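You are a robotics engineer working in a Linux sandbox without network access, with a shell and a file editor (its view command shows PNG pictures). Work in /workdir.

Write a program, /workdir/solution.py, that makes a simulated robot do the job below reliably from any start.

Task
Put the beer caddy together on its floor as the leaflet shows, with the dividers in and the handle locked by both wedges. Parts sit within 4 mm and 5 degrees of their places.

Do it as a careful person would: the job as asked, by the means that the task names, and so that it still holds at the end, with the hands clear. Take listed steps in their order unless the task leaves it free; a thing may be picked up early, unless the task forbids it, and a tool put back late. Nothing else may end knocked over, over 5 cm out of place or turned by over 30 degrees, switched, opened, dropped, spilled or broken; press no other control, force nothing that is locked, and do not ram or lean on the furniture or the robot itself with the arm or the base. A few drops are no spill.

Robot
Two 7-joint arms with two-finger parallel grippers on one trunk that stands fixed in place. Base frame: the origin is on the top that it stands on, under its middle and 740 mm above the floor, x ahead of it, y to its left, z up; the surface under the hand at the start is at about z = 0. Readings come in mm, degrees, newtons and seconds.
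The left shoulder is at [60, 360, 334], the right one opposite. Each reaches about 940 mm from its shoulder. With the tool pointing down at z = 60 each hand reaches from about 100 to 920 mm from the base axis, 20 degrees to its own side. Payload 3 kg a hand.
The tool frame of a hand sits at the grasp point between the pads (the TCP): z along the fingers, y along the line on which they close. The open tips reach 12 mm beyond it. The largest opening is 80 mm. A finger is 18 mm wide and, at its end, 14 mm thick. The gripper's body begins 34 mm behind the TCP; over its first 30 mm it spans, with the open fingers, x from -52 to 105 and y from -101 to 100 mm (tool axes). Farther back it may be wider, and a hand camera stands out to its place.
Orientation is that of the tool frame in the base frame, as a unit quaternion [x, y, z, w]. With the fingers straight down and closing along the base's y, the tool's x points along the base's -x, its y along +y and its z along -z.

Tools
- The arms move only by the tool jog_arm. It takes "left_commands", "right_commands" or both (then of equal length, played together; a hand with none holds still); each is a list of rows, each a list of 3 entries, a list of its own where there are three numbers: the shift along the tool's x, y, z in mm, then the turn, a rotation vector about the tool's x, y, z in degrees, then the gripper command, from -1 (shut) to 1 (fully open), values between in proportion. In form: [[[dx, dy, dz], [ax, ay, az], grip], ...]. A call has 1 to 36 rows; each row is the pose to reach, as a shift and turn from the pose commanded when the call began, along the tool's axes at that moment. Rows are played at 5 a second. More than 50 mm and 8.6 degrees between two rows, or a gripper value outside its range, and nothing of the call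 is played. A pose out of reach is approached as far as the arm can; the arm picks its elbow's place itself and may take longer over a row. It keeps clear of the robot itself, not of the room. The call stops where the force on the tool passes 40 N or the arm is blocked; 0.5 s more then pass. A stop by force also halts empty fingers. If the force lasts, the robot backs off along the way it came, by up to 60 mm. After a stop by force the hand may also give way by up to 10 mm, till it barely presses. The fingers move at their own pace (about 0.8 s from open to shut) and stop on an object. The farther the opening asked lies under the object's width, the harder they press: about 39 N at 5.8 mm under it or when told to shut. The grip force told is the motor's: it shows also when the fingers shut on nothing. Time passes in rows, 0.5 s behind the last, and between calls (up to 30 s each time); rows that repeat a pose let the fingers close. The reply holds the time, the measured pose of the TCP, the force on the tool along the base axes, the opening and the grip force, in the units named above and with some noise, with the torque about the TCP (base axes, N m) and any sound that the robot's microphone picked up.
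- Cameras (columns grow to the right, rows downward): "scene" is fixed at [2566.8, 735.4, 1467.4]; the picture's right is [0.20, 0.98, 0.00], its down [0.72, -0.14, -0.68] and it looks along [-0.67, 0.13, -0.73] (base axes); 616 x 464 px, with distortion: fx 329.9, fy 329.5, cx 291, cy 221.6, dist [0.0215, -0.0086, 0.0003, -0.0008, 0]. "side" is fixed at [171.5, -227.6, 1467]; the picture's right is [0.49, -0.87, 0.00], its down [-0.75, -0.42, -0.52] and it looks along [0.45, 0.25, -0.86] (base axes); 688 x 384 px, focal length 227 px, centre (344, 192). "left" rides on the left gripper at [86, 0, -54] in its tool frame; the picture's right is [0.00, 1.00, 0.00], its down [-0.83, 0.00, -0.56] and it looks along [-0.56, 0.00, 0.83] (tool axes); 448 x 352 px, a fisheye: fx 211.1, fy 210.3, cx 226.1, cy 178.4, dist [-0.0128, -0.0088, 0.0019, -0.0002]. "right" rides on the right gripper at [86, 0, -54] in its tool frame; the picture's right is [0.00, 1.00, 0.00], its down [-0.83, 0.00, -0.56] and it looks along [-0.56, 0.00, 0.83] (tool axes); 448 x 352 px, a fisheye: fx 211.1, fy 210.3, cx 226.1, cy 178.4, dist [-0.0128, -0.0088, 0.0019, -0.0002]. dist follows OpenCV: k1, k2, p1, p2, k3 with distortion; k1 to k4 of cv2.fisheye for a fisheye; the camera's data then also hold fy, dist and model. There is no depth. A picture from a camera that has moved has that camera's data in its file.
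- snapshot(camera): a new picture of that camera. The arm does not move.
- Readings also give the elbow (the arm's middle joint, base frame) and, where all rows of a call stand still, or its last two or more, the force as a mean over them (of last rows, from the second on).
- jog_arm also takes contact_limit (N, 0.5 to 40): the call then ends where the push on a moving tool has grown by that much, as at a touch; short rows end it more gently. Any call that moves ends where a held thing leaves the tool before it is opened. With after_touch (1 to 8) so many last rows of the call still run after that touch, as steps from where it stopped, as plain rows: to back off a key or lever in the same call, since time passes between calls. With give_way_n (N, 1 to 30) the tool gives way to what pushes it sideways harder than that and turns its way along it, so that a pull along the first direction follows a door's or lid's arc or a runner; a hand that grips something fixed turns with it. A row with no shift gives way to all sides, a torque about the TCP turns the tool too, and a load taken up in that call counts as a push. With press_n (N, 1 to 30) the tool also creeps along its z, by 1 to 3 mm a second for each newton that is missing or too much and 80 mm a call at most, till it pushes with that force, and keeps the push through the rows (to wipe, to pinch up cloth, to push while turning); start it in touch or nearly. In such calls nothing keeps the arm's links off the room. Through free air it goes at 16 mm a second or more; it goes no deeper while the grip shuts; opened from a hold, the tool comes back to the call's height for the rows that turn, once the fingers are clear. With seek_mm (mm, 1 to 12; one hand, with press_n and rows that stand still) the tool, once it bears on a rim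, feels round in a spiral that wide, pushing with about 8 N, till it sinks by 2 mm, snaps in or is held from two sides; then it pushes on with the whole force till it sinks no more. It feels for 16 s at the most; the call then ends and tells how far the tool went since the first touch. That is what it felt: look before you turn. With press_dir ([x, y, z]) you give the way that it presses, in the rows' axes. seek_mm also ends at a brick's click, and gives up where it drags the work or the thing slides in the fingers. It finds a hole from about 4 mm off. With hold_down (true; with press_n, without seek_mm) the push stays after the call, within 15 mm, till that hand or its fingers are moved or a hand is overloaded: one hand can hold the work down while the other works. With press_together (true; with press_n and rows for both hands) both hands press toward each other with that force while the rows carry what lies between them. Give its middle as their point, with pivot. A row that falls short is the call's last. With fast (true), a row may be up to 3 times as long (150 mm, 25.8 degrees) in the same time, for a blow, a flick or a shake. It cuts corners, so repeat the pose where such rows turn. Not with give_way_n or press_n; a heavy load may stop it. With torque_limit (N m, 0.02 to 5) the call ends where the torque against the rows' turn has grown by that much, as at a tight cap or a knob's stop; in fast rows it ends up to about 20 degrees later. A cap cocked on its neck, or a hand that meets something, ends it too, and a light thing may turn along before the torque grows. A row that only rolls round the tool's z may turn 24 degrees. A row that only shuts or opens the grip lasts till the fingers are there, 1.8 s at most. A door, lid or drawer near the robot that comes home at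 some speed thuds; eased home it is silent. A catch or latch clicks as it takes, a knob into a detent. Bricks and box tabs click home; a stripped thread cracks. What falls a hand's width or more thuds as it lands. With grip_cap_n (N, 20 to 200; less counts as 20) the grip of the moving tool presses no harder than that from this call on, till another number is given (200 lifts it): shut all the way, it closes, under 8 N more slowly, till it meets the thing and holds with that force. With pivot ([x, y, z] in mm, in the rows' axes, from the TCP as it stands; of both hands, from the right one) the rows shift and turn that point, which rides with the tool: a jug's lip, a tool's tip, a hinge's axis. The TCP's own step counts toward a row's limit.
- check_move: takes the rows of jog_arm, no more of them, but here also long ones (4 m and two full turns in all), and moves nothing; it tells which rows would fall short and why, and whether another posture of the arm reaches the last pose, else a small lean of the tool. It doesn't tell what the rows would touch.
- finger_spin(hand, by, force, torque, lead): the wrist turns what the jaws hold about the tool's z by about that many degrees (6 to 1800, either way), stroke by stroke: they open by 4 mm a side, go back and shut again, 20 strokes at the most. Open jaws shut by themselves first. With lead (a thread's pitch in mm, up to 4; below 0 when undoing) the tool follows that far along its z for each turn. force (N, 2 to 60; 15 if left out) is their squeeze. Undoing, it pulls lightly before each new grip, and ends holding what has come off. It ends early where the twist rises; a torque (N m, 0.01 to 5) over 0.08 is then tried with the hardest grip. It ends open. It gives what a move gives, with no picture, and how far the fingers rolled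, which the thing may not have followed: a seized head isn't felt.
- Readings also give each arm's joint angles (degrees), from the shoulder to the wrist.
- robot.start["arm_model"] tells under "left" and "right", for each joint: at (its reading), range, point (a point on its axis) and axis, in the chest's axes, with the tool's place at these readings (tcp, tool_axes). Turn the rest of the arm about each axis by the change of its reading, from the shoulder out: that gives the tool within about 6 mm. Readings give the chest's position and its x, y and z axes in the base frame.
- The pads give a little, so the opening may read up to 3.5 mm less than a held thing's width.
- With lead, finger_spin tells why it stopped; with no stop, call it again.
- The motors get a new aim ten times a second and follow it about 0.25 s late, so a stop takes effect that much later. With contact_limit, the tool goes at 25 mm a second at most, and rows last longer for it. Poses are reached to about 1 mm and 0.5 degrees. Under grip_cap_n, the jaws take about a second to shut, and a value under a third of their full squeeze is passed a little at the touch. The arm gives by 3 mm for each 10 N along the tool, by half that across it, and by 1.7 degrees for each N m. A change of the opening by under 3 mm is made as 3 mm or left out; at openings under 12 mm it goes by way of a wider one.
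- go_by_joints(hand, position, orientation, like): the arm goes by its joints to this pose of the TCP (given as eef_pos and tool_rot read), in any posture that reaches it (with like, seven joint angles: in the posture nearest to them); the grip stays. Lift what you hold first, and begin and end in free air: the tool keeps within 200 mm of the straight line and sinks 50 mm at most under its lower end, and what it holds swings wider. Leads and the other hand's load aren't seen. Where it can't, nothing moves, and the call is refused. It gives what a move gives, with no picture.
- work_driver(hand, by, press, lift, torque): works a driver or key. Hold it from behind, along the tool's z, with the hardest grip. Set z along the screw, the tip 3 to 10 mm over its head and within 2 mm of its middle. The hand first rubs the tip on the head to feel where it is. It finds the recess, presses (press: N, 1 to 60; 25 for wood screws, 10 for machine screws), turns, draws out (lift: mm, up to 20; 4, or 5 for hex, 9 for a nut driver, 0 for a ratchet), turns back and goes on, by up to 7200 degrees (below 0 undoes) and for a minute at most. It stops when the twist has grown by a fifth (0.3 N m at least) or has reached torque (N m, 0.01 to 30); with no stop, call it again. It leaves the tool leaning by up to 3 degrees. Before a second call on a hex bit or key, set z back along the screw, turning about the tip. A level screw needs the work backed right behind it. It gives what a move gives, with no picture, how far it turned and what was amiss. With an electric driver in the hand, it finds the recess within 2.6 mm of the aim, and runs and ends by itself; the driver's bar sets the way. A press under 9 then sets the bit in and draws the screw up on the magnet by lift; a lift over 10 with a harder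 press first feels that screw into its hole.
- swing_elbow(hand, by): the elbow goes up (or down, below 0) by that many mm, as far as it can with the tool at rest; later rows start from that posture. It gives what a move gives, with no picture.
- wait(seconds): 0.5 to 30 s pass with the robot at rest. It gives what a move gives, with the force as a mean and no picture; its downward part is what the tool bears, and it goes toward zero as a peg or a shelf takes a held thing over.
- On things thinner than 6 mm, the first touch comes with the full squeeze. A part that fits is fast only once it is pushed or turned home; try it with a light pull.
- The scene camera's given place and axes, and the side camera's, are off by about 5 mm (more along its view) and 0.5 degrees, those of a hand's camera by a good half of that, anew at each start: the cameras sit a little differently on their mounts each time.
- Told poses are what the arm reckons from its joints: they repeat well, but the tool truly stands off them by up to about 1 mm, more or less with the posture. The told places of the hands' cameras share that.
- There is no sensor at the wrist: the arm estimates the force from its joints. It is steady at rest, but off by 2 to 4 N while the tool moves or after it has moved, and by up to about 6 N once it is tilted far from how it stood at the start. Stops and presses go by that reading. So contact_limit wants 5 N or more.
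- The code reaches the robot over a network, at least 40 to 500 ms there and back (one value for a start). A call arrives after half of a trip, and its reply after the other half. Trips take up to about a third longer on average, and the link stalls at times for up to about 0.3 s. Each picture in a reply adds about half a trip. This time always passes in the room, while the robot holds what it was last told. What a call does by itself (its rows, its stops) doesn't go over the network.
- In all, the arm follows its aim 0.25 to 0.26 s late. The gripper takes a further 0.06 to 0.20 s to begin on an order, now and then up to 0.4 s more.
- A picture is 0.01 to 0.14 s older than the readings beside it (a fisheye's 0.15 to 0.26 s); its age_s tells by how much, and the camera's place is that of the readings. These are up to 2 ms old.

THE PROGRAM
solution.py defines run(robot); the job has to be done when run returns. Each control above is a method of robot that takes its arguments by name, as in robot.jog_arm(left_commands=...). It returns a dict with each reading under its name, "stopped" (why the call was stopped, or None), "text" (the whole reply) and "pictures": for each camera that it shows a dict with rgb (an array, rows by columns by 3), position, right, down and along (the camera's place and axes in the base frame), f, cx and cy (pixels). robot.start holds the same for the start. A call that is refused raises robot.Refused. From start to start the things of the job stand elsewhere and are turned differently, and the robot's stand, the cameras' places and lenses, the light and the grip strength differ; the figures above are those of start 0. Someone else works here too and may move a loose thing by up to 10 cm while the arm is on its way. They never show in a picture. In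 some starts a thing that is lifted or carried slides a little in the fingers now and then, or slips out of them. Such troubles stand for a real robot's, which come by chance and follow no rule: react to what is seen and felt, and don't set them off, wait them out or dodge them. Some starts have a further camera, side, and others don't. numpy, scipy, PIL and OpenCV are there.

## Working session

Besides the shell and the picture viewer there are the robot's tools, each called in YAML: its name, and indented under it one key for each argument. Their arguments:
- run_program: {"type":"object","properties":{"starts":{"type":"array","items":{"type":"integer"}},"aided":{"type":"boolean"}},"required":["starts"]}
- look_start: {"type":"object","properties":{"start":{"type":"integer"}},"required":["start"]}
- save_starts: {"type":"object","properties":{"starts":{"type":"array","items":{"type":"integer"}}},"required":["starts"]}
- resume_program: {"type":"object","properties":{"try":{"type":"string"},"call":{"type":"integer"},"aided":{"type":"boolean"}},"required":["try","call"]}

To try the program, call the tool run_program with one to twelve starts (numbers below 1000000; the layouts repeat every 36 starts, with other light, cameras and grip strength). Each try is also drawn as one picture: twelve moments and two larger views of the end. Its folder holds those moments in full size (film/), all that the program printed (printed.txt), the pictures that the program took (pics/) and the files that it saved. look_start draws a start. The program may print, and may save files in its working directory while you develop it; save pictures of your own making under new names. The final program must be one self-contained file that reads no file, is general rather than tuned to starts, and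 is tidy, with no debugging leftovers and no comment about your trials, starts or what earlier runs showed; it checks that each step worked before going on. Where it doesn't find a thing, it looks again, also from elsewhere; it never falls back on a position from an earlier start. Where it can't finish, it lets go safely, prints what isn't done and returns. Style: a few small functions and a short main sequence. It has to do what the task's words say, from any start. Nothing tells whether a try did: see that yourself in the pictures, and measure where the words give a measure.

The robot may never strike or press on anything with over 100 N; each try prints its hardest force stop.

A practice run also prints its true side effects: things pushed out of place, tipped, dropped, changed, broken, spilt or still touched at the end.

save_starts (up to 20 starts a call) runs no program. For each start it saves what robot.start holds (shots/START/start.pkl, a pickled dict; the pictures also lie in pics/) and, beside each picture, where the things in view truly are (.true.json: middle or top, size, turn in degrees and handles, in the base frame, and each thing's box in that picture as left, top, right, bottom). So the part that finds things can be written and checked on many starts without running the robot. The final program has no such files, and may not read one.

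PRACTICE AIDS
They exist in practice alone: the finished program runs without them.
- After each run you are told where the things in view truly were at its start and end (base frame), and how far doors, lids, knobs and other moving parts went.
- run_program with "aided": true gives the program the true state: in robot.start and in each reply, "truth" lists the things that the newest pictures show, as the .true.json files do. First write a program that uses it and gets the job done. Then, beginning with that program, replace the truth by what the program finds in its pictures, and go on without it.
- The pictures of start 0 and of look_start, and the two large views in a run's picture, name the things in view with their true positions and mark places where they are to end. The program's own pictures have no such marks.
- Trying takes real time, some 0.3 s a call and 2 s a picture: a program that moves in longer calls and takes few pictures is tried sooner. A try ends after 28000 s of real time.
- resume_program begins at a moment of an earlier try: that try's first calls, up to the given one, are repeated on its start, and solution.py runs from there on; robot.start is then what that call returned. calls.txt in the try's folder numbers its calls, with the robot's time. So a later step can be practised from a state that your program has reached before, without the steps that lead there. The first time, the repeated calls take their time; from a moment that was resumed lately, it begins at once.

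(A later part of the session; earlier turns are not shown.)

run_program:
  starts: [52,53,55,56,57,58,59,60,61,63,64,65]

```text
start 52: the program ran to its end; ended at 1300 s after 786 calls; force stops 0; side effects: none; picture: runs/027_start52/film.png
truly, at the start (base frame, mm): end panel middle [850.0, -300.0, 145.0], turned 90.0 degrees; side slat middle [820.0, -110.0, 23.0], turned -90.0 degrees; side slat middle [782.0, -110.0, 23.0], turned -90.0 degrees; side slat middle [744.0, -110.0, 23.0], turned -90.0 degrees; short divider middle [875.0, -130.0, 49.0], turned -90.0 degrees; walnut wedge middle [730.0, -285.0, 36.0], turned 0.0 degrees; end panel middle [270.0, -300.0, 145.0], turned 90.0 degrees; side slat middle [376.0, -110.0, 23.0], turned -90.0 degrees; side slat middle [338.0, -110.0, 23.0], turned -90.0 degrees; side slat middle [300.0, -110.0, 23.0], turned -90.0 degrees; short divider middle [921.0, -130.0, 49.0], turned -90.0 degrees; walnut wedge middle [390.0, -285.0, 36.0], turned -180.0 degrees; long divider middle [225.0, -120.0, 52.0], turned -90.0 degrees; handle bar middle [779.0, 29.0, 9.0], turned 177.0 degrees; caddy leaflet middle [558.0, -435.0, 133.0], turned -179.0 degrees; caddy floor middle [560.0, -165.0, 9.0], turned 180.0 degrees
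truly, at the end (base frame, mm): end panel middle [668.0, -165.0, 143.0], turned 180.0 degrees; side slat middle [560.0, -93.0, 75.0], turned 0.0 degrees; side slat middle [560.0, -236.0, 113.0], turned 0.0 degrees; side slat middle [560.0, -236.0, 75.0], turned 180.0 degrees; short divider middle [595.0, -164.0, 63.0], turned -90.0 degrees; walnut wedge middle [685.0, -165.0, 262.0], turned 0.0 degrees; end panel middle [452.0, -165.0, 143.0], turned 0.0 degrees; side slat middle [559.0, -93.0, 37.0], turned 180.0 degrees; side slat middle [559.0, -237.0, 37.0], turned -180.0 degrees; side slat middle [560.0, -93.0, 113.0], turned 180.0 degrees; short divider middle [526.0, -165.0, 63.0], turned -90.0 degrees; walnut wedge middle [435.0, -165.0, 262.0], turned 180.0 degrees; long divider middle [561.0, -165.0, 60.0], turned 0.0 degrees; handle bar middle [559.0, -165.0, 252.0], turned 0.0 degrees
  0.0] 0.18
in hand 0.74 [-0.0 -0.1  0.0  0.1 -0.0  0.0] -0.02
stop [ 3.0  0.0 35.0] nudge [0.0 0.0 0.0] [-0.8 -1.2  1.2] lag 0.4 sway [ 0.6 -0.6] off [0.0 0.3 0.4 0.1 0.1 0.1]
in hand 0.78 [-0.2  0.1 -0.1  0.1  0.0  0.0] -0.0
stop [ 2.0  0.0 22.0] nudge [0.0 0.0 0.0] [-0.3 -1.0  2.1] lag -0.2 sway [ 0.6 -0.6] off [ 0.0  0.6 -0.2  0.1  0.1  0.1]
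placed [ 0.2 -0.1 -0.7 -0.3 -0.6 -0.1] 0.46 [0.6 0.0]
  #748 stopped in row 14 (right hand): the force on the tool changed by as much as was asked; the commanded pose now lies on the row's line, as far along as the tool got
pressed [-1.8 -1.0  2.0] -0.1
shoved left [-3.6 -0.3  0.1] [ 0.5 -0.6  0.3 -0.0 -0.0  0.1]
shoved right [ 3.0  0.2 -0.6] [-0.4  0.0 -0.6 -0.2 -0.2 -0.0]
shoved left [ 0.1 -0.9 -0.5] [ 0.1 -0.2  0.1  0.1  0.2 -0.0]
[0.75, 0.74, 0.71] 
wedge (array([ 0.3,  0.7, -0.2, -0.1, -0.7, -0.1]), np.float64(0.75)) [-1.1 -0.6]
[0.72, 0.72, 0.68] 
wedge (array([-0.2,  0.0, -0.1, -0.1, -0.6, -0.0]), np.float64(0.72)) [-1.1 -0.6]
cpu 245 
------------------------------------------------------------------------------------------------------------------------------------------------------------------------------------------------------------------------------------------------------------------------------------------------------------------------------------------------------------------------------------------------------------------------------------------------------------------------------------------------------------------------------------------------------------------------------------------------------------------------------------------------------------------------------------------------------------------------------------------------------------------------------------------------------------------------------------------------------------------------------------------------------------------------------------------------------------------------------------------------------------------------------------------------------------------------------------------------------------------------------------------------------------------------------------------------------------------------------------------------------------------------------------------------------------------------------------------------------------------------------------------------------------------------------------------------------------------------------------------------------------------------------------------------------------

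start 53: the program did not end by itself; ended at 750 s after 477 calls; force stops 0; side effects: none; picture: runs/027_start53/film.png
truly, at the start (base frame, mm): end panel middle [850.0, -300.0, 145.0], turned 90.0 degrees; side slat middle [820.0, -110.0, 23.0], turned -90.0 degrees; side slat middle [782.0, -110.0, 23.0], turned -90.0 degrees; side slat middle [744.0, -110.0, 23.0], turned -90.0 degrees; short divider middle [875.0, -130.0, 49.0], turned -90.0 degrees; walnut wedge middle [730.0, -285.0, 36.0], turned 0.0 degrees; end panel middle [270.0, -300.0, 145.0], turned 90.0 degrees; side slat middle [376.0, -110.0, 23.0], turned -90.0 degrees; side slat middle [338.0, -110.0, 23.0], turned -90.0 degrees; side slat middle [300.0, -110.0, 23.0], turned -90.0 degrees; short divider middle [921.0, -130.0, 49.0], turned -90.0 degrees; walnut wedge middle [390.0, -285.0, 36.0], turned -180.0 degrees; long divider middle [225.0, -120.0, 52.0], turned -90.0 degrees; handle bar middle [510.0, 23.0, 9.0], turned -180.0 degrees; caddy leaflet middle [471.0, -437.0, 133.0], turned 176.0 degrees; caddy floor middle [560.0, -165.0, 9.0], turned 180.0 degrees
truly, at the end (base frame, mm): end panel middle [668.0, -165.0, 143.0], turned 180.0 degrees; side slat middle [561.0, -94.0, 75.0], turned -180.0 degrees; side slat middle [559.0, -237.0, 113.0], turned 0.0 degrees; side slat middle [559.0, -236.0, 75.0], turned -180.0 degrees; short divider middle [875.0, -130.0, 49.0], turned -90.0 degrees; walnut wedge middle [730.0, -285.0, 36.0], turned 0.0 degrees; end panel middle [452.0, -165.0, 143.0], turned 0.0 degrees; side slat middle [561.0, -93.0, 37.0], turned -180.0 degrees; side slat middle [560.0, -237.0, 37.0], turned -180.0 degrees; side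 slat middle [561.0, -94.0, 113.0], turned -180.0 degrees; short divider middle [921.0, -130.0, 49.0], turned -90.0 degrees; walnut wedge middle [390.0, -285.0, 36.0], turned -180.0 degrees; long divider middle [225.0, -120.0, 52.0], turned -90.0 degrees; handle bar middle [550.0, 30.0, 9.0], turned -180.0 degrees; caddy floor middle [560.0, -165.0, 9.0], turned 180.0 degrees; caddy leaflet middle [471.0, -437.0, 133.0], turned 176.0 degrees
2  0.1  0.2 -0.0 -0.1 -0.0] 0.05
stop [ 0.0  0.0 -0.5] nudge [0.0 0.0 0.0] [-1.4  2.4  1.5] lag 0.9 sway [ 0.0 -1.1] off [ 0.4 -0.5  0.8 -0.1 -0.0  0.0]
placed [-0.0 -0.4  0.1 -0.5  0.1  0.1] 0.75 [-0.6 -0.6]
== step 6 slat call 365 clock 579.5 cpu 102
[0.86, 0.86] [] pick left [ 781.0 -110.5   23.4] moved [ 0.0 -0.3  0.0  0.1  0.0  0.1]
width 8.5 force [ 0.6  0.9 -0.2]
in hand 0.85 [ 0.2  0.6  0.7  0.0 -0.1  0.1] -0.02
width 8.5 force [ 1.8  1.5 -1.8]
in hand 0.72 [-0.4  0.1  0.1 -0.2  0.2  0.1] 0.0
in hand 0.78 [ 0.1  0.5  0.3 -0.0 -0.2 -0.0] 0.1
stop [ 0.0  0.0 88.0] nudge [0.0 0.0 0.0] [ 3.0  1.5 -0.5] lag 0.9 sway [ 0.6 -0.6] off [ 0.2  0.4  0.2  0.0 -0.4  0.1]
in hand 0.78 [ 0.1 -0.5 -0.1 -0.0  0.0 -0.0] 0.04
stop [ 0.0  0.0 51.0] nudge [0.0 0.0 0.0] [ 2.2  2.5 -1.3] lag 0.2 sway [0.6 0.0] off [ 0.2  0.3 -0.0  0.0  0.1  0.1]
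in hand 0.75 [-0.1 -0.1  0.2  0.0 -0.1  0.0] -0.01
stop [ 0.0  0.0 34.0] nudge [0.0 0.0 0.0] [ 2.0  0.7 -1.8] lag 0.1 sway [0.6 0.6] off [ 0.3 -0.0  0.0  0.0  0.0  0.0]
  #411 stopped in row 10 (right hand): the force on the tool changed by as much as was asked; the commanded pose now lies on the row's line, as far along as the tool got
[0.65, 0.46, 0.43] in hand 0.68 [-0.0  0.4 -0.1 -0.0 -0.2 -0.1] 0.02
stop [ 0.0  0.0 -0.5] nudge [0.0 0.0 0.0] [ 1.9  1.5 -0.8] lag 0.3 sway [0.6 1.1] off [-0.2  0.6  0.3  0.0  0.0  0.1]
placed [-0.2  0.4 -0.6 -0.1 -0.0  0.2] 0.77 [0.0 0.6]
== step 7 slat call 420 clock 663.7 cpu 112
[0.89, 0.89] [] pick right [ 300.2 -111.0   23.2] moved [ 0.3  1.4  0.0 -0.0  0.0  0.1]
width 8.9 force [ 2.3 -0.5 -2.0]
in hand 0.75 [ 1.1  1.2 -1.8  0.0 -0.2  0.0] 0.3
width 8.5 force [1.5 2.3 0.0]
in hand 0.79 [-0.1  0.7 -1.7  0.1 -0.2  0.1] 0.16
in hand 0.84 [-0.3  0.3  0.1 -0.0  0.1 -0.0] 0.03
stop [ 0.0  0.0 88.0] nudge [0.0 0.0 0.0] [-0.5  2.5  0.8] lag 0.0 sway [ 0.0 -1.7] off [-0.4  0.6 -0.3 -0.1 -0.2  0.1]
in hand 0.84 [-0.2 -0.2 -0.2  0.0 -0.0  0.0] -0.0
stop [ 0.0  0.0 51.0] nudge [0.0 0.0 0.0] [-1.2  1.3 -0.1] lag -0.0 sway [ 0.0 -1.1] off [ 0.1 -0.7 -0.4 -0.1 -0.2  0.1]
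in hand 0.84 [-0.2 -0.4 -0.1 -0.0  0.1  0.0] 0.02
stop [ 0.0  0.0 34.0] nudge [0.0 0.0 0.0] [-0.4  1.5 -1.2] lag 0.0 sway [ 0.0 -1.1] off [-0.3  0.0 -0.1 -0.1 -0.1  0.0]
in hand 0.75 [ 0.1  0.7 -0.3 -0.0  0.1 -0.1] 0.0
stop [ 0.0  0.0 -0.5] nudge [0.0 0.0 0.0] [0.2 1.6 1.8] lag 0.6 sway [ 0.0 -1.1] off [ 0.3  0.7  0.4 -0.1  0.1  0.1]
placed [ 0.1  0.2 -0.3 -0.2  0.1  0.1] 0.75 [0.0 0.6]
== step 8 long divider call 477 clock 750.0 cpu 122

start 55: the program did not end by itself; ended at 729 s after 477 calls; force stops 0; side effects: none; picture: runs/027_start55/film.png
truly, at the start (base frame, mm): end panel middle [850.0, -300.0, 145.0], turned 90.0 degrees; side slat middle [820.0, -110.0, 23.0], turned -90.0 degrees; side slat middle [782.0, -110.0, 23.0], turned -90.0 degrees; side slat middle [744.0, -110.0, 23.0], turned -90.0 degrees; short divider middle [875.0, -130.0, 49.0], turned -90.0 degrees; walnut wedge middle [730.0, -285.0, 36.0], turned 0.0 degrees; end panel middle [270.0, -300.0, 145.0], turned 90.0 degrees; side slat middle [376.0, -110.0, 23.0], turned -90.0 degrees; side slat middle [338.0, -110.0, 23.0], turned -90.0 degrees; side slat middle [300.0, -110.0, 23.0], turned -90.0 degrees; short divider middle [921.0, -130.0, 49.0], turned -90.0 degrees; walnut wedge middle [390.0, -285.0, 36.0], turned -180.0 degrees; long divider middle [225.0, -120.0, 52.0], turned -90.0 degrees; handle bar middle [558.0, -14.0, 9.0], turned 10.0 degrees; caddy leaflet middle [488.0, -433.0, 133.0], turned 180.0 degrees; caddy floor middle [560.0, -165.0, 9.0], turned 180.0 degrees
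truly, at the end (base frame, mm): end panel middle [668.0, -165.0, 143.0], turned 180.0 degrees; side slat middle [560.0, -93.0, 75.0], turned -180.0 degrees; side slat middle [560.0, -237.0, 113.0], turned 0.0 degrees; side slat middle [560.0, -236.0, 75.0], turned 0.0 degrees; short divider middle [875.0, -130.0, 49.0], turned -90.0 degrees; walnut wedge middle [730.0, -285.0, 36.0], turned 0.0 degrees; end panel middle [452.0, -165.0, 143.0], turned 0.0 degrees; side slat middle [560.0, -93.0, 37.0], turned 180.0 degrees; side slat middle [560.0, -237.0, 37.0], turned 180.0 degrees; side slat middle [560.0, -93.0, 113.0], turned -180.0 degrees; short divider middle [921.0, -130.0, 49.0], turned -90.0 degrees; walnut wedge middle [390.0, -285.0, 36.0], turned -180.0 degrees; long divider middle [225.0, -120.0, 52.0], turned -90.0 degrees; handle bar middle [550.0, 29.0, 9.0], turned 0.0 degrees; caddy floor middle [560.0, -165.0, 9.0], turned 180.0 degrees; caddy leaflet middle [488.0, -433.0, 133.0], turned 180.0 degrees
 0.8 [-0.1 -0.0 -0.1 -0.0  0.1  0.0] -0.05
stop [ 0.0  0.0 72.0] nudge [0.0 0.0 0.0] [-2.3  0.6 -1.7] lag 0.0 sway [0.6 1.1] off [-0.1  0.2 -0.3  0.0 -0.2 -0.1]
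in hand 0.69 [ 0.1  0.1  0.1  0.0 -0.1 -0.0] -0.0
stop [ 0.0  0.0 -0.5] nudge [0.0 0.0 0.0] [-3.5  1.7 -1.0] lag 0.7 sway [0.6 1.1] off [ 0.1  0.2  0.7  0.0 -0.0 -0.1]
placed [ 0.0 -0.0 -0.3  0.3  0.2  0.0] 0.84 [-0.6  1.1]
== step 6 slat call 365 clock 566.7 cpu 99
[0.9, 0.9] [] pick left [ 781.4 -109.9   23.2] moved [-0.1  0.5 -0.0  0.1  0.0  0.2]
width 8.5 force [-0.8  0.0  3.3]
in hand 0.91 [-0.3  0.4  0.1 -0.0  0.3  0.1] -0.0
width 8.5 force [-0.4 -3.6 -2.9]
in hand 0.79 [ 0.4 -0.5  1.3  0.1  0.3 -0.1] 0.06
in hand 0.8 [ 0.0  0.3 -0.4 -0.0 -0.1 -0.0] 0.0
stop [ 0.0  0.0 88.0] nudge [0.0 0.0 0.0] [-0.7 -0.6 -0.7] lag -0.7 sway [-0.6  0.0] off [ 0.1  0.2 -0.9 -0.0  0.1 -0.1]
in hand 0.8 [-0.3  0.1  0.1  0.0  0.1  0.0] 0.0
stop [ 0.0  0.0 51.0] nudge [0.0 0.0 0.0] [-2.0 -0.9 -0.7] lag 0.7 sway [0.0 0.6] off [ 0.2 -0.3  0.3 -0.0  0.2 -0.1]
in hand 0.81 [-0.3  0.1  0.1 -0.0 -0.2  0.0] 0.06
stop [ 0.0  0.0 34.0] nudge [0.0 0.0 0.0] [-1.3 -0.6 -0.3] lag 0.2 sway [0.6 0.6] off [-0.1  0.0 -0.1 -0.0 -0.1 -0.0]
[0.66, 0.54, 0.52] in hand 0.63 [-0.0  0.1 -0.1  0.0 -0.1 -0.0] 0.01
stop [ 0.0  0.0 -0.5] nudge [0.0 0.0 0.0] [-0.9  0.5  0.9] lag 0.5 sway [0.6 0.0] off [-0.1  0.5  0.5 -0.0  0.0 -0.0]
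placed [-0.6  0.4 -0.5  0.4 -0.1  0.0] 0.7 [-0.6  0.6]
== step 7 slat call 420 clock 648.0 cpu 109
[0.84, 0.84] [] pick right [ 300.1 -110.7   23.0] moved [-0.0  0.3 -0.0  0.0  0.0  0.1]
width 8.5 force [-0.5 -1.9  0.4]
in hand 0.72 [ 1.6 -0.1 -1.2  0.0 -0.0 -0.0] 0.26
width 8.5 force [-2.6 -0.1  1.1]
in hand 0.83 [-0.1 -0.5  0.2  0.0 -0.0  0.1] -0.0
in hand 0.88 [-1.2  0.5 -0.4 -0.0 -0.0 -0.0] 0.19
stop [ 0.0  0.0 88.0] nudge [0.0 0.0 0.0] [-2.2  1.7 -2.2] lag 0.3 sway [0.6 0.0] off [-1.0  0.7 -0.2  0.1 -0.2  0.1]
in hand 0.83 [-0.1 -0.4 -0.3  0.0 -0.0  0.0] 0.0
stop [ 0.0  0.0 51.0] nudge [0.0 0.0 0.0] [-1.7  0.7  0.0] lag 0.4 sway [0.6 0.6] off [ 0.3 -0.7 -0.1  0.1 -0.3  0.1]
in hand 0.82 [-0.2  0.0  0.1 -0.0  0.2 -0.0] 0.0
stop [ 0.0  0.0 34.0] nudge [0.0 0.0 0.0] [-1.6  0.9 -0.3] lag 0.5 sway [0.0 0.6] off [-0.5  0.3  0.3  0.1 -0.1  0.1]
in hand 0.73 [-0.0  0.1 -0.6  0.0 -0.1  0.0] -0.01
stop [ 0.0  0.0 -0.5] nudge [0.0 0.0 0.0] [-2.3 -0.3  2.3] lag -0.2 sway [0.0 0.6] off [-0.2  0.4 -0.2  0.1  0.0  0.1]
placed [ 0.8  0.3 -0.6  0.1 -0.2 -0.1] 0.74 [0.0 0.0]
== step 8 long divider call 477 clock 728.9 cpu 116

start 56: the program did not end by itself; ended at 892 s after 491 calls; force stops 0; side effects: none; picture: runs/027_start56/film.png
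truly, at the start (base frame, mm): end panel middle [850.0, -300.0, 145.0], turned 90.0 degrees; side slat middle [822.0, -74.0, 19.0], turned -89.0 degrees; side slat middle [782.0, -110.0, 23.0], turned -90.0 degrees; side slat middle [744.0, -110.0, 23.0], turned -90.0 degrees; short divider middle [875.0, -130.0, 49.0], turned -90.0 degrees; walnut wedge middle [730.0, -285.0, 36.0], turned 0.0 degrees; end panel middle [270.0, -300.0, 145.0], turned 90.0 degrees; side slat middle [376.0, -110.0, 23.0], turned -90.0 degrees; side slat middle [338.0, -110.0, 23.0], turned -90.0 degrees; side slat middle [264.0, -149.0, 19.0], turned -92.0 degrees; short divider middle [921.0, -130.0, 49.0], turned -90.0 degrees; walnut wedge middle [390.0, -285.0, 36.0], turned -180.0 degrees; long divider middle [225.0, -120.0, 52.0], turned -90.0 degrees; handle bar middle [564.0, 22.0, 9.0], turned 176.0 degrees; caddy leaflet middle [569.0, -441.0, 133.0], turned -179.0 degrees; caddy floor middle [560.0, -165.0, 9.0], turned 180.0 degrees
truly, at the end (base frame, mm): end panel middle [668.0, -165.0, 143.0], turned 180.0 degrees; side slat middle [561.0, -93.0, 113.0], turned 180.0 degrees; side slat middle [561.0, -93.0, 75.0], turned 180.0 degrees; side slat middle [560.0, -236.0, 75.0], turned 0.0 degrees; short divider middle [875.0, -130.0, 49.0], turned -90.0 degrees; end panel middle [452.0, -165.0, 143.0], turned 0.0 degrees; side slat middle [560.0, -93.0, 37.0], turned 180.0 degrees; side slat middle [560.0, -236.0, 37.0], turned 180.0 degrees; side slat middle [560.0, -236.0, 113.0], turned 0.0 degrees; short divider middle [921.0, -130.0, 49.0], turned -90.0 degrees; long divider middle [225.0, -120.0, 52.0], turned -90.0 degrees; handle bar middle [550.0, 29.0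, 9.0], turned -180.0 degrees; caddy floor middle [560.0, -165.0, 9.0], turned 180.0 degrees; caddy leaflet middle [569.0, -441.0, 133.0], turned -179.0 degrees
-0.4 -0.2  0.0 -0.1  0.0] 0.04
stop [ 0.0  0.0 -0.5] nudge [0.0 0.0 0.0] [-0.6 -1.8  2.7] lag 1.5 sway [0.0 0.0] off [ 0.3 -0.1  1.3  0.1  0.1  0.0]
placed [ 1.1  0.1 -0.5 -0.4  0.1  0.0] 0.74 [0.0 0.6]
== step 6 slat call 374 clock 676.9 cpu 105
[0.86, 0.86] [] pick left [ 264.3 -149.0   19.5] moved [ 0.1  0.3 -0.0 -0.0 -0.0  0.1]
width 8.7 force [-0.1 -1.0 -0.7]
in hand 0.87 [ 0.3 -0.8 -0.3  0.0  0.2 -0.0] 0.0
width 8.7 force [-0.4 -3.9  2.2]
REFUSED go_by_joints it found no way there; nothing moved
[0.65, 0.6, 0.59] in hand 0.65 [-0.2 -0.3  0.6  0.2  0.0  0.0] 0.0
in hand 0.76 [-0.1  1.0  0.0 -0.0 -0.0 -0.0] -0.0
stop [ 0.0  0.0 88.0] nudge [0.0 0.0 0.0] [-0.5 -0.7 -0.1] lag 0.6 sway [0.6 0.0] off [ 0.3  0.7  0.6 -0.1  0.0 -0.2]
[0.69, 0.58, 0.56] in hand 0.68 [ 0.1 -0.6 -0.0  0.0  0.2  0.0] 0.04
stop [ 0.0  0.0 51.0] nudge [0.0 0.0 0.0] [ 0.3 -0.8 -0.5] lag 0.2 sway [ 0.0 -0.6] off [ 0.4 -0.0  0.1 -0.1  0.0 -0.0]
in hand 0.72 [ 0.1  0.1 -0.1 -0.0 -0.1 -0.0] 0.06
stop [ 0.0  0.0 34.0] nudge [0.0 0.0 0.0] [ 1.4 -0.4  1.1] lag 0.5 sway [ 0.0 -0.6] off [-0.2  0.8  0.3 -0.1 -0.1 -0.0]
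[0.53, 0.51, 0.49] in hand 0.57 [ 0.0 -0.4  0.0 -0.0 -0.0 -0.0] -0.0
stop [ 0.0  0.0 -0.5] nudge [0.0 0.0 0.0] [ 0.2 -1.7 -0.1] lag 0.8 sway [ 0.0 -0.6] off [-0.2 -0.0  0.6 -0.1 -0.1 -0.1]
placed [ 0.6 -0.2  0.1  0.2 -0.1  0.0] 0.57 [ 0.6 -0.6]
== step 7 slat call 436 clock 787.3 cpu 115
[0.49, 0.49] [0.49, 0.33, 0.3] pick left [821.3 -73.9  19.6] moved [ 0.0  1.1 -0.0 -0.1 -0.0  0.1]
width 8.7 force [-2.5 -0.9  1.5]
in hand 0.83 [ 0.2  0.5 -0.1  0.0  0.3 -0.0] -0.0
width 8.7 force [ 0.3 -2.7  1.5]
[0.64, 0.59, 0.58] in hand 0.64 [-0.3 -0.2  0.4 -0.1  0.4 -0.1] 0.08
[0.64, 0.62, 0.55] in hand 0.66 [-0.1 -0.0  0.0  0.0 -0.3 -0.0] -0.0
stop [ 0.0  0.0 88.0] nudge [0.0 0.0 0.0] [ 1.2 -2.0  0.1] lag 0.4 sway [-0.6  0.0] off [-0.0 -0.1 -0.3 -0.1 -0.4 -0.1]
in hand 0.79 [-0.3  0.1  0.0  0.0  0.0  0.0] -0.01
stop [ 0.0  0.0 51.0] nudge [0.0 0.0 0.0] [ 1.5 -1.0  1.0] lag -0.0 sway [ 0.0 -0.6] off [-0.2  0.3 -0.3 -0.1  0.1 -0.1]
in hand 0.75 [-0.1  0.4  0.1 -0.0 -0.0 -0.0] -0.0
stop [ 0.0  0.0 34.0] nudge [0.0 0.0 0.0] [-0.4 -0.8  0.9] lag 0.3 sway [ 0.0 -0.6] off [-0.2  0.6  0.1 -0.1  0.1 -0.1]
[0.51, 0.51, 0.0] in hand 0.61 [-0.0 -0.4 -0.2  0.0 -0.1  0.0] 0.0
stop [ 0.0  0.0 -0.5] nudge [0.0 0.0 0.0] [-0.1 -1.0  1.8] lag 1.0 sway [-0.6 -0.6] off [ 0.3 -0.2  0.9 -0.1  0.1 -0.1]
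placed [ 0.1 -0.4 -0.0 -0.3 -0.1 -0.2] 0.73 [-0.6  0.0]
== step 8 long divider call 491 clock 891.0 cpu 128

start 57: the program ran to its end; ended at 1453 s after 828 calls; force stops 0; side effects: none; picture: runs/027_start57/film.png
truly, at the start (base frame, mm): end panel middle [850.0, -300.0, 145.0], turned 90.0 degrees; side slat middle [820.0, -110.0, 23.0], turned -90.0 degrees; side slat middle [782.0, -110.0, 23.0], turned -90.0 degrees; side slat middle [745.0, -145.0, 19.0], turned -91.0 degrees; short divider middle [875.0, -130.0, 49.0], turned -90.0 degrees; walnut wedge middle [730.0, -285.0, 36.0], turned 0.0 degrees; end panel middle [270.0, -300.0, 145.0], turned 90.0 degrees; side slat middle [376.0, -110.0, 23.0], turned -90.0 degrees; side slat middle [338.0, -110.0, 23.0], turned -90.0 degrees; side slat middle [300.0, -110.0, 23.0], turned -90.0 degrees; short divider middle [921.0, -130.0, 49.0], turned -90.0 degrees; walnut wedge middle [389.0, -285.0, 36.0], turned 180.0 degrees; long divider middle [225.0, -120.0, 52.0], turned -90.0 degrees; handle bar middle [546.0, -13.0, 9.0], turned -172.0 degrees; caddy leaflet middle [574.0, -423.0, 133.0], turned 180.0 degrees; caddy floor middle [560.0, -165.0, 9.0], turned 180.0 degrees
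truly, at the end (base frame, mm): end panel middle [668.0, -166.0, 143.0], turned 180.0 degrees; side slat middle [559.0, -237.0, 113.0], turned 180.0 degrees; side slat middle [559.0, -237.0, 75.0], turned 0.0 degrees; side slat middle [560.0, -94.0, 75.0], turned 180.0 degrees; short divider middle [595.0, -165.0, 63.0], turned -90.0 degrees; walnut wedge middle [685.0, -165.0, 262.0], turned 0.0 degrees; end panel middle [452.0, -165.0, 143.0], turned 0.0 degrees; side slat middle [560.0, -94.0, 37.0], turned 180.0 degrees; side slat middle [559.0, -237.0, 37.0], turned 180.0 degrees; side slat middle [560.0, -94.0, 113.0], turned 0.0 degrees; short divider middle [526.0, -165.0, 63.0], turned -90.0 degrees; walnut wedge middle [435.0, -166.0, 262.0], turned 180.0 degrees; long divider middle [561.0, -165.0, 60.0], turned 0.0 degrees; handle bar middle [559.0, -165.0, 252.0], turned 0.0 degrees
and 0.66 [-0.2 -0.0  0.1  0.1 -0.0  0.0] -0.02
stop [ 3.0  0.0 35.0] nudge [0.0 0.0 0.0] [-0.2 -0.2  1.4] lag 0.1 sway [1.1 0.6] off [ 0.3  0.7  0.1  0.2 -0.0  0.2]
[0.4, 0.31, 0.3] in hand 0.65 [-0.1 -0.1 -0.1  0.1 -0.0  0.0] 0.01
stop [ 2.0  0.0 22.0] nudge [0.0 0.0 0.0] [-0.5 -0.4  2.1] lag -0.1 sway [1.1 0.6] off [ 0.4  0.0 -0.1  0.3 -0.0  0.2]
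placed [ 0.6  0.3 -0.2  0.3 -1.1  0.2] 0.72 [1.1 0.6]
  #792 stopped in row 14 (right hand): the force on the tool changed by as much as was asked; the commanded pose now lies on the row's line, as far along as the tool got
pressed [-2.0 -0.9  3.3] -0.1
shoved left [-2.5 -1.5 -1.7] [-0.0 -0.1  0.1  0.1  0.0 -0.1]
shoved right [ 2.5 -0.7  0.8] [-0.7  0.5 -0.5 -0.2 -0.1 -0.1]
shoved left [-1.6 -0.3 -1.5] [ 0.4 -0.2 -0.3 -0.1  0.0  0.1]
[0.7, 0.7, 0.67] 
wedge (array([-0.5,  0.3, -0.1, -0.1, -0.9, -0.1]), np.float64(0.7)) [-1.7  1.1]
[0.76, 0.74, 0.73] 
wedge (array([-0.8,  0.5, -0.5, -0.1, -0.6, -0.1]), np.float64(0.76)) [-1.7  1.1]
cpu 209 
------------------------------------------------------------------------------------------------------------------------------------------------------------------------------------------------------------------------------------------------------------------------------------------------------------------------------------------------------------------------------------------------------------------------------------------------------------------------------------------------------------------------------------------------------------------------------------------------------------------------------------------------------------------------------------------------------------------------------------------------------------------------------------------------------------------------------------------------------------------------------------------------------------------------------------------------------------------------------------------------------------------------------------------------------------------------------------------------------------------------------------------------------------------------------------------------------------------------------------------------------------------------------------------------------------------------------------------------------------------------------------------------------------------------------------------------------------------------------------------------------------------------------------------------------------

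start 58: the program ran to its end; ended at 1706 s after 959 calls; force stops 0; side effects: none; picture: runs/027_start58/film.png
truly, at the start (base frame, mm): end panel middle [850.0, -300.0, 145.0], turned 90.0 degrees; side slat middle [820.0, -110.0, 23.0], turned -90.0 degrees; side slat middle [782.0, -110.0, 23.0], turned -90.0 degrees; side slat middle [744.0, -110.0, 23.0], turned -90.0 degrees; short divider middle [875.0, -130.0, 49.0], turned -90.0 degrees; walnut wedge middle [730.0, -285.0, 36.0], turned 0.0 degrees; end panel middle [270.0, -300.0, 145.0], turned 90.0 degrees; side slat middle [376.0, -110.0, 23.0], turned -90.0 degrees; side slat middle [338.0, -110.0, 23.0], turned -90.0 degrees; side slat middle [300.0, -110.0, 23.0], turned -90.0 degrees; short divider middle [921.0, -130.0, 49.0], turned -90.0 degrees; walnut wedge middle [390.0, -285.0, 36.0], turned -180.0 degrees; long divider middle [225.0, -120.0, 52.0], turned -90.0 degrees; handle bar middle [563.0, -35.0, 9.0], turned -172.0 degrees; caddy floor middle [560.0, -165.0, 9.0], turned 180.0 degrees; caddy leaflet middle [622.0, -424.0, 133.0], turned 180.0 degrees
truly, at the end (base frame, mm): end panel middle [668.0, -165.0, 143.0], turned 180.0 degrees; side slat middle [560.0, -93.0, 75.0], turned 180.0 degrees; side slat middle [560.0, -236.0, 113.0], turned 0.0 degrees; side slat middle [559.0, -236.0, 75.0], turned 0.0 degrees; short divider middle [594.0, -165.0, 63.0], turned -90.0 degrees; walnut wedge middle [685.0, -165.0, 262.0], turned 0.0 degrees; end panel middle [452.0, -165.0, 143.0], turned 0.0 degrees; side slat middle [559.0, -93.0, 37.0], turned 180.0 degrees; side slat middle [559.0, -236.0, 37.0], turned 180.0 degrees; side slat middle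 [560.0, -94.0, 113.0], turned 180.0 degrees; short divider middle [526.0, -165.0, 63.0], turned -90.0 degrees; walnut wedge middle [435.0, -165.0, 262.0], turned 180.0 degrees; long divider middle [560.0, -165.0, 60.0], turned 0.0 degrees; handle bar middle [559.0, -165.0, 252.0], turned 180.0 degrees
135.5] 0.95
shoved left [-4.8 -0.6 -1.9] [ 0.6 -0.2  0.0  0.0 -0.1  0.1]
shoved right [ 3.9  1.9 -0.4] [ 0.8 -0.2 -0.2 -0.2  0.2  0.0]
shoved left [-2.6 -1.0 -1.5] [-0.4 -0.1 -0.1 -0.1 -0.0  0.2]
[0.65, 0.62, 0.58] 
wedge (array([ 1.6, -0.0,  0.5, -0.0, -4.4, -0.1]), np.float64(0.65)) [-1.1  0.6]
Setback: a wedge does not stand straight.
shoved left [-5.0 -0.5 -1.0] [ 0.3  0.4 -0.1  0.2 -0.0 -0.2]
shoved right [4.7 2.1 0.9] [ 0.2  0.3 -0.5  0.0  0.2  0.2]
shoved left [-2.3 -1.0 -1.7] [-0.6  0.4 -0.7 -0.0 -0.0 -0.1]
[0.24, 0.16, 0.0] 
wedge None [-0.6  0.0]
Setback: a wedge does not stand straight.
shoved left [-3.6  0.0 -1.0] [ 0.4 -0.1 -0.9  0.2 -0.0 -0.0]
shoved right [3.8 2.8 1.5] [ 0.0 -0.0 -0.4 -0.1  0.3  0.2]
shoved left [-4.6  0.2 -0.8] [-0.3  0.3 -0.6  0.2 -0.1 -0.0]
[0.59, 0.59, 0.59] 
wedge (array([-0.7,  0.2, -0.3, -0.1, -1.7,  0.0]), np.float64(0.59)) [-1.1  1.1]
[0.73, 0.72, 0.65] 
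wedge (array([ 0.1, -0.1, -0.3, -0.0, -2.5, -0.0]), np.float64(0.73)) [-1.1  1.1]
cpu 210 
------------------------------------------------------------------------------------------------------------------------------------------------------------------------------------------------------------------------------------------------------------------------------------------------------------------------------------------------------------------------------------------------------------------------------------------------------------------------------------------------------------------------------------------------------------------------------------------------------------------------------------------------------------------------------------------------------------------------------------------------------------------------------------------------------------------------------------------------------------------------------------------------------------------------------------------------------------------------------------------------------------------------------------------------------------------------------------------------------------------------------------------------------------------------------------------------------------------------------------------------------------------------------------------------------------------------------------------------------------------------------------------------------------------------------------------------------------------------------------------------------------------------------------------------------------

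start 59: the program ran to its end; ended at 1523 s after 862 calls; force stops 0; side effects: none; picture: runs/027_start59/film.png
truly, at the start (base frame, mm): end panel middle [850.0, -300.0, 145.0], turned 90.0 degrees; side slat middle [820.0, -110.0, 23.0], turned -90.0 degrees; side slat middle [782.0, -110.0, 23.0], turned -90.0 degrees; side slat middle [744.0, -110.0, 23.0], turned -90.0 degrees; short divider middle [875.0, -130.0, 49.0], turned -90.0 degrees; walnut wedge middle [730.0, -285.0, 36.0], turned 0.0 degrees; end panel middle [270.0, -300.0, 145.0], turned 90.0 degrees; side slat middle [376.0, -110.0, 23.0], turned -90.0 degrees; side slat middle [338.0, -110.0, 23.0], turned -90.0 degrees; side slat middle [300.0, -110.0, 23.0], turned -90.0 degrees; short divider middle [921.0, -130.0, 49.0], turned -90.0 degrees; walnut wedge middle [390.0, -285.0, 36.0], turned -180.0 degrees; long divider middle [225.0, -120.0, 52.0], turned -90.0 degrees; handle bar middle [556.0, -11.0, 9.0], turned 7.0 degrees; caddy leaflet middle [541.0, -448.0, 133.0], turned -180.0 degrees; caddy floor middle [560.0, -165.0, 9.0], turned 180.0 degrees
truly, at the end (base frame, mm): end panel middle [668.0, -165.0, 143.0], turned 180.0 degrees; side slat middle [560.0, -93.0, 75.0], turned 180.0 degrees; side slat middle [560.0, -236.0, 113.0], turned 0.0 degrees; side slat middle [560.0, -236.0, 75.0], turned 0.0 degrees; short divider middle [595.0, -165.0, 63.0], turned -90.0 degrees; walnut wedge middle [685.0, -165.0, 262.0], turned 0.0 degrees; end panel middle [452.0, -165.0, 143.0], turned 0.0 degrees; side slat middle [560.0, -93.0, 37.0], turned 180.0 degrees; side slat middle [559.0, -236.0, 37.0], turned 180.0 degrees; side slat middle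 [560.0, -94.0, 113.0], turned 180.0 degrees; short divider middle [526.0, -165.0, 63.0], turned -90.0 degrees; walnut wedge middle [435.0, -164.0, 262.0], turned 180.0 degrees; long divider middle [560.0, -165.0, 60.0], turned 0.0 degrees; handle bar middle [559.0, -164.0, 252.0], turned 0.0 degrees
14 (right hand): the force on the tool changed by as much as was asked; the commanded pose now lies on the row's line, as far along as the tool got
pressed [ 0.1 -0.2  2.5] 0.1
shoved left [-1.3  0.5 -1.3] [-0.5  0.1 -0.0  0.1 -0.1  0.1]
shoved right [ 1.7 -0.1  0.3] [-0.3 -0.2 -0.6  0.3 -0.3  0.1]
shoved left [-0.5 -0.9 -0.3] [-0.1 -0.4 -0.4 -0.0 -0.1 -0.0]
[0.75, 0.75, 0.73] 
wedge (array([-0.2, -0.5, -0.1,  0.2, -0.6, -0.1]), np.float64(0.75)) [-0.6  0.0]
[0.69, 0.68, 0.63] 
wedge (array([-2.5,  0.3, -0.2, -0.1,  3.5,  0.0]), np.float64(0.69)) [-0.6  0.0]
Setback: a wedge does not stand straight.
shoved left [-2.7  0.1 -0.7] [ 0.6 -0.4 -0.1  0.0 -0.0  0.2]
shoved right [ 1.6 -0.4 -2.0] [ 0.6 -0.0 -0.3  0.1  0.1  0.1]
shoved left [1.0 1.4 0.0] [-0.2  0.2 -0.2  0.0 -0.0  0.1]
[0.6, 0.58, 0.56] 
wedge (array([-0.1, -0.2,  0.4, -0.1, -1.3,  0.0]), np.float64(0.6)) [-0.6  0.0]
[0.76, 0.73, 0.72] 
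wedge (array([ 0.3,  0.0, -0.2,  0.0, -2.3, -0.0]), np.float64(0.76)) [-0.6  0.0]
cpu 208 
------------------------------------------------------------------------------------------------------------------------------------------------------------------------------------------------------------------------------------------------------------------------------------------------------------------------------------------------------------------------------------------------------------------------------------------------------------------------------------------------------------------------------------------------------------------------------------------------------------------------------------------------------------------------------------------------------------------------------------------------------------------------------------------------------------------------------------------------------------------------------------------------------------------------------------------------------------------------------------------------------------------------------------------------------------------------------------------------------------------------------------------------------------------------------------------------------------------------------------------------------------------------------------------------------------------------------------------------------------------------------------------------------------------------------------------------------------------------------------------------------------------------------------------------------------

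start 60: the program ran to its end; ended at 1368 s after 842 calls; force stops 0; side effects: none; picture: runs/027_start60/film.png
truly, at the start (base frame, mm): end panel middle [850.0, -300.0, 145.0], turned 90.0 degrees; side slat middle [820.0, -110.0, 23.0], turned -90.0 degrees; side slat middle [782.0, -110.0, 23.0], turned -90.0 degrees; side slat middle [744.0, -110.0, 23.0], turned -90.0 degrees; short divider middle [875.0, -130.0, 49.0], turned -90.0 degrees; walnut wedge middle [730.0, -285.0, 36.0], turned 0.0 degrees; end panel middle [270.0, -300.0, 145.0], turned 90.0 degrees; side slat middle [376.0, -110.0, 23.0], turned -90.0 degrees; side slat middle [338.0, -110.0, 23.0], turned -90.0 degrees; side slat middle [270.0, -145.0, 19.0], turned -100.0 degrees; short divider middle [921.0, -130.0, 49.0], turned -90.0 degrees; walnut wedge middle [390.0, -285.0, 36.0], turned -180.0 degrees; long divider middle [225.0, -120.0, 52.0], turned -90.0 degrees; handle bar middle [548.0, -15.0, 9.0], turned 177.0 degrees; caddy leaflet middle [666.0, -432.0, 133.0], turned 178.0 degrees; caddy floor middle [560.0, -165.0, 9.0], turned 180.0 degrees
truly, at the end (base frame, mm): end panel middle [668.0, -165.0, 143.0], turned 180.0 degrees; side slat middle [561.0, -94.0, 75.0], turned -180.0 degrees; side slat middle [560.0, -237.0, 113.0], turned 0.0 degrees; side slat middle [560.0, -237.0, 75.0], turned 0.0 degrees; short divider middle [595.0, -166.0, 63.0], turned -90.0 degrees; walnut wedge middle [730.0, -285.0, 36.0], turned 0.0 degrees; end panel middle [452.0, -165.0, 143.0], turned 0.0 degrees; side slat middle [560.0, -94.0, 37.0], turned 180.0 degrees; side slat middle [559.0, -237.0, 37.0], turned 180.0 degrees; side slat middle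 [561.0, -94.0, 113.0], turned -180.0 degrees; short divider middle [901.0, -191.0, 21.0], turned -131.0 degrees; long divider middle [560.0, -165.0, 60.0], turned 0.0 degrees; handle bar middle [549.0, 30.0, 9.0], turned 0.0 degrees
 [] pick right [ 920.3 -129.8   48.8] moved [ 0.0 -0.0  0.1 -0.1  0.0 -0.2]
width 16.4 force [-11.5  -2.5   4.2]
  #623 stopped (right hand): the held thing left the tool; the commanded pose is now the measured one
Setback: the part slipped out of the fingers.
again [ 936.0 -130.7  102.9] 0.16
again [ 389.3 -284.0   35.8] 0.67
again [ 731.2 -283.8   36.1] 0.6
[0.14, 0.14, 0.12] [0.1, 0.08, 0.08] Setback: no short divider is in sight.
again [ 389.1 -283.8   35.7] 0.72
again [ 733.0 -284.9   36.2] 0.42
[0.1, 0.09, 0.08] [0.12, 0.09, 0.07] Setback: no short divider is in sight.
again [ 389.2 -284.0   35.7] 0.65
again [ 732.0 -284.3   36.1] 0.6
[0.18, 0.17, 0.16] [0.1, 0.09, 0.09] Setback: no short divider is in sight.
again [ 389.1 -284.1   35.8] 0.71
again [ 731.0 -284.2   36.0] 0.59
[0.1, 0.1, 0.09] [0.08, 0.08, 0.07] Setback: no short divider is in sight.
Stopped because no short divider is in sight. Not done: short divider, handle, wedge, wedge, setting the wedges straight.
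cpu 185 
------------------------------------------------------------------------------------------------------------------------------------------------------------------------------------------------------------------------------------------------------------------------------------------------------------------------------------------------------------------------------------------------------------------------------------------------------------------------------------------------------------------------------------------------------------------------------------------------------------------------------------------------------------------------------------------------------------------------------------------------------------------------------------------------------------------------------------------------------------------------------------------------------------------------------------------------------------------------------------------------------------------------------------------------------------------------------------------------------------------------------------------------------------------------------------------------------------------------------------------------------------------------------------------------------------------------------------------------------------------------------------------------------------------------------------------------------------------------------------------------------------------------------------------------------------

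start 61: the program ran to its end; ended at 1379 s after 873 calls; force stops 0; side effects: none; picture: runs/027_start61/film.png
truly, at the start (base frame, mm): end panel middle [850.0, -300.0, 145.0], turned 90.0 degrees; side slat middle [820.0, -110.0, 23.0], turned -90.0 degrees; side slat middle [782.0, -110.0, 23.0], turned -90.0 degrees; side slat middle [744.0, -110.0, 23.0], turned -90.0 degrees; short divider middle [875.0, -130.0, 49.0], turned -90.0 degrees; walnut wedge middle [730.0, -285.0, 36.0], turned 0.0 degrees; end panel middle [270.0, -300.0, 145.0], turned 90.0 degrees; side slat middle [376.0, -110.0, 23.0], turned -90.0 degrees; side slat middle [338.0, -110.0, 23.0], turned -90.0 degrees; side slat middle [300.0, -110.0, 23.0], turned -90.0 degrees; short divider middle [921.0, -130.0, 49.0], turned -90.0 degrees; walnut wedge middle [390.0, -285.0, 36.0], turned -180.0 degrees; long divider middle [225.0, -120.0, 52.0], turned -90.0 degrees; handle bar middle [541.0, -23.0, 9.0], turned 179.0 degrees; caddy leaflet middle [586.0, -436.0, 133.0], turned 177.0 degrees; caddy floor middle [560.0, -165.0, 9.0], turned 180.0 degrees
truly, at the end (base frame, mm): end panel middle [668.0, -165.0, 143.0], turned 180.0 degrees; side slat middle [560.0, -93.0, 75.0], turned 180.0 degrees; side slat middle [560.0, -236.0, 113.0], turned 0.0 degrees; side slat middle [559.0, -236.0, 75.0], turned 0.0 degrees; short divider middle [594.0, -165.0, 63.0], turned -90.0 degrees; walnut wedge middle [685.0, -165.0, 262.0], turned 0.0 degrees; end panel middle [452.0, -165.0, 143.0], turned 0.0 degrees; side slat middle [560.0, -93.0, 37.0], turned 180.0 degrees; side slat middle [559.0, -236.0, 37.0], turned 180.0 degrees; side slat middle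 [560.0, -93.0, 113.0], turned 180.0 degrees; short divider middle [526.0, -164.0, 63.0], turned -90.0 degrees; walnut wedge middle [434.0, -165.0, 262.0], turned 180.0 degrees; long divider middle [560.0, -165.0, 60.0], turned 0.0 degrees; handle bar middle [559.0, -165.0, 252.0], turned 180.0 degrees
] in hand 0.73 [ 0.0 -0.1 -0.1 -0.0 -0.0  0.0] -0.0
stop [ 3.0  0.0 35.0] nudge [0.0 0.0 0.0] [1.8 0.7 0.0] lag 0.0 sway [0.0 0.0] off [ 0.1 -0.9 -0.0 -0.0  0.1  0.2]
[0.47, 0.43, 0.41] in hand 0.62 [ 0.4  0.1  0.2 -0.1  0.0  0.0] 0.09
stop [ 2.0  0.0 22.0] nudge [0.0 0.0 0.0] [1.4 1.2 1.1] lag 0.5 sway [0.6 0.0] off [ 0.0 -0.4  0.4 -0.1  0.2  0.2]
placed [ 0.7  0.1 -0.3 -0.8 -2.7 -0.2] 0.66 [0.0 0.0]
  #834 stopped in row 14 (right hand): the force on the tool changed by as much as was asked; the commanded pose now lies on the row's line, as far along as the tool got
pressed [1.5 0.6 1.9] -1.2
shoved left [-5.9 -0.8  1.7] [ 0.5 -0.0 -0.0 -0.0  0.2 -0.1]
shoved right [ 6.1  0.7 -0.6] [-0.4 -0.1 -0.2  0.0  0.0 -0.1]
shoved left [-2.3  1.2  1.8] [-0.2  0.2 -0.2 -0.0 -0.0  0.1]
[0.87, 0.85, 0.85] 
wedge (array([ 0.5,  0.5, -0.3, -0.1, -2.1, -0.2]), np.float64(0.87)) [-1.1  0.0]
[0.78, 0.75, 0.75] 
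wedge (array([-0.5,  0.3, -0.4, -0.1, -1.4, -0.1]), np.float64(0.78)) [-1.1  0.0]
cpu 208 
------------------------------------------------------------------------------------------------------------------------------------------------------------------------------------------------------------------------------------------------------------------------------------------------------------------------------------------------------------------------------------------------------------------------------------------------------------------------------------------------------------------------------------------------------------------------------------------------------------------------------------------------------------------------------------------------------------------------------------------------------------------------------------------------------------------------------------------------------------------------------------------------------------------------------------------------------------------------------------------------------------------------------------------------------------------------------------------------------------------------------------------------------------------------------------------------------------------------------------------------------------------------------------------------------------------------------------------------------------------------------------------------------------------------------------------------------------------------------------------------------------------------------------------------------------

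start 63: the program ran to its end; ended at 1545 s after 830 calls; force stops 0; side effects: none; picture: runs/027_start63/film.png
truly, at the start (base frame, mm): end panel middle [850.0, -300.0, 145.0], turned 90.0 degrees; side slat middle [820.0, -110.0, 23.0], turned -90.0 degrees; side slat middle [782.0, -110.0, 23.0], turned -90.0 degrees; side slat middle [744.0, -110.0, 23.0], turned -90.0 degrees; short divider middle [875.0, -130.0, 49.0], turned -90.0 degrees; walnut wedge middle [730.0, -285.0, 36.0], turned 0.0 degrees; end panel middle [270.0, -300.0, 145.0], turned 90.0 degrees; side slat middle [376.0, -110.0, 23.0], turned -90.0 degrees; side slat middle [338.0, -110.0, 23.0], turned -90.0 degrees; side slat middle [277.0, -150.0, 19.0], turned -93.0 degrees; short divider middle [921.0, -130.0, 49.0], turned -90.0 degrees; walnut wedge middle [390.0, -285.0, 36.0], turned -180.0 degrees; long divider middle [225.0, -120.0, 52.0], turned -90.0 degrees; handle bar middle [543.0, -9.0, 9.0], turned -171.0 degrees; caddy leaflet middle [594.0, -441.0, 133.0], turned 178.0 degrees; caddy floor middle [560.0, -165.0, 9.0], turned 180.0 degrees
truly, at the end (base frame, mm): end panel middle [668.0, -165.0, 143.0], turned -180.0 degrees; side slat middle [560.0, -93.0, 75.0], turned -180.0 degrees; side slat middle [560.0, -236.0, 113.0], turned 0.0 degrees; side slat middle [560.0, -236.0, 75.0], turned 0.0 degrees; short divider middle [595.0, -165.0, 63.0], turned -90.0 degrees; walnut wedge middle [685.0, -164.0, 262.0], turned 0.0 degrees; end panel middle [452.0, -165.0, 143.0], turned 0.0 degrees; side slat middle [559.0, -93.0, 37.0], turned -180.0 degrees; side slat middle [560.0, -236.0, 37.0], turned 180.0 degrees; side slat middle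 [560.0, -93.0, 113.0], turned -180.0 degrees; short divider middle [526.0, -165.0, 63.0], turned -90.0 degrees; walnut wedge middle [435.0, -165.0, 262.0], turned 180.0 degrees; long divider middle [561.0, -165.0, 60.0], turned -180.0 degrees; handle bar middle [559.0, -164.0, 252.0], turned 0.0 degrees
, 0.58] [] pick right [ 730.9 -284.3   36.0] moved [ 0.5 -0.2  0.0  0.0  0.0  3.3]
width 20.4 force [-2.9  0.4  2.0]
in hand 0.79 [ 0.7 -0.3  0.3  0.6  0.0  0.0] 0.12
[0.6, 0.54, 0.5] in hand 0.59 [-0.1  0.0  0.0  0.0 -0.0 -0.0] -0.02
stop [ 3.0  0.0 35.0] nudge [0.0 0.0 0.0] [ 0.5 -0.2  4.4] lag 0.5 sway [0.6 0.6] off [ 0.3 -0.5  0.4  0.2 -0.2  0.2]
in hand 0.7 [-0.0  0.1 -0.2  0.0 -0.0  0.0] 0.02
stop [ 2.0  0.0 22.0] nudge [0.0 0.0 0.0] [-0.7  0.8  3.4] lag 0.3 sway [0.6 0.6] off [-0.1  0.2  0.3  0.1  0.2  0.1]
placed [ 0.5  0.1 -0.2 -0.2 -2.1  0.0] 0.58 [0.6 0.6]
pressed [-2.2 -0.6 14.0] 0.0
shoved left [-3.3 -1.7 -0.8] [ 0.9 -0.2 -0.2  0.1  0.1  0.1]
shoved right [ 2.1 -3.0  2.0] [-0.2 -0.0 -0.3  0.2  0.0  0.0]
shoved left [-1.2 -0.1 -1.6] [ 0.1  0.6 -0.0 -0.2 -0.1  0.0]
[0.61, 0.59, 0.59] 
wedge (array([-0.6,  0.2, -0.4, -0.1, -1.7, -0.1]), np.float64(0.61)) [-0.6  0.6]
[0.73, 0.7, 0.67] 
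wedge (array([ 0.8, -0.0, -0.1, -0.1, -2.7, -0.0]), np.float64(0.73)) [-0.6  0.6]
cpu 218 
------------------------------------------------------------------------------------------------------------------------------------------------------------------------------------------------------------------------------------------------------------------------------------------------------------------------------------------------------------------------------------------------------------------------------------------------------------------------------------------------------------------------------------------------------------------------------------------------------------------------------------------------------------------------------------------------------------------------------------------------------------------------------------------------------------------------------------------------------------------------------------------------------------------------------------------------------------------------------------------------------------------------------------------------------------------------------------------------------------------------------------------------------------------------------------------------------------------------------------------------------------------------------------------------------------------------------------------------------------------------------------------------------------------------------------------------------------------------------------------------------------------------------------------------------------

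start 64: the program ran to its end; ended at 1801 s after 1053 calls; force stops 0; side effects: none; picture: runs/027_start64/film.png
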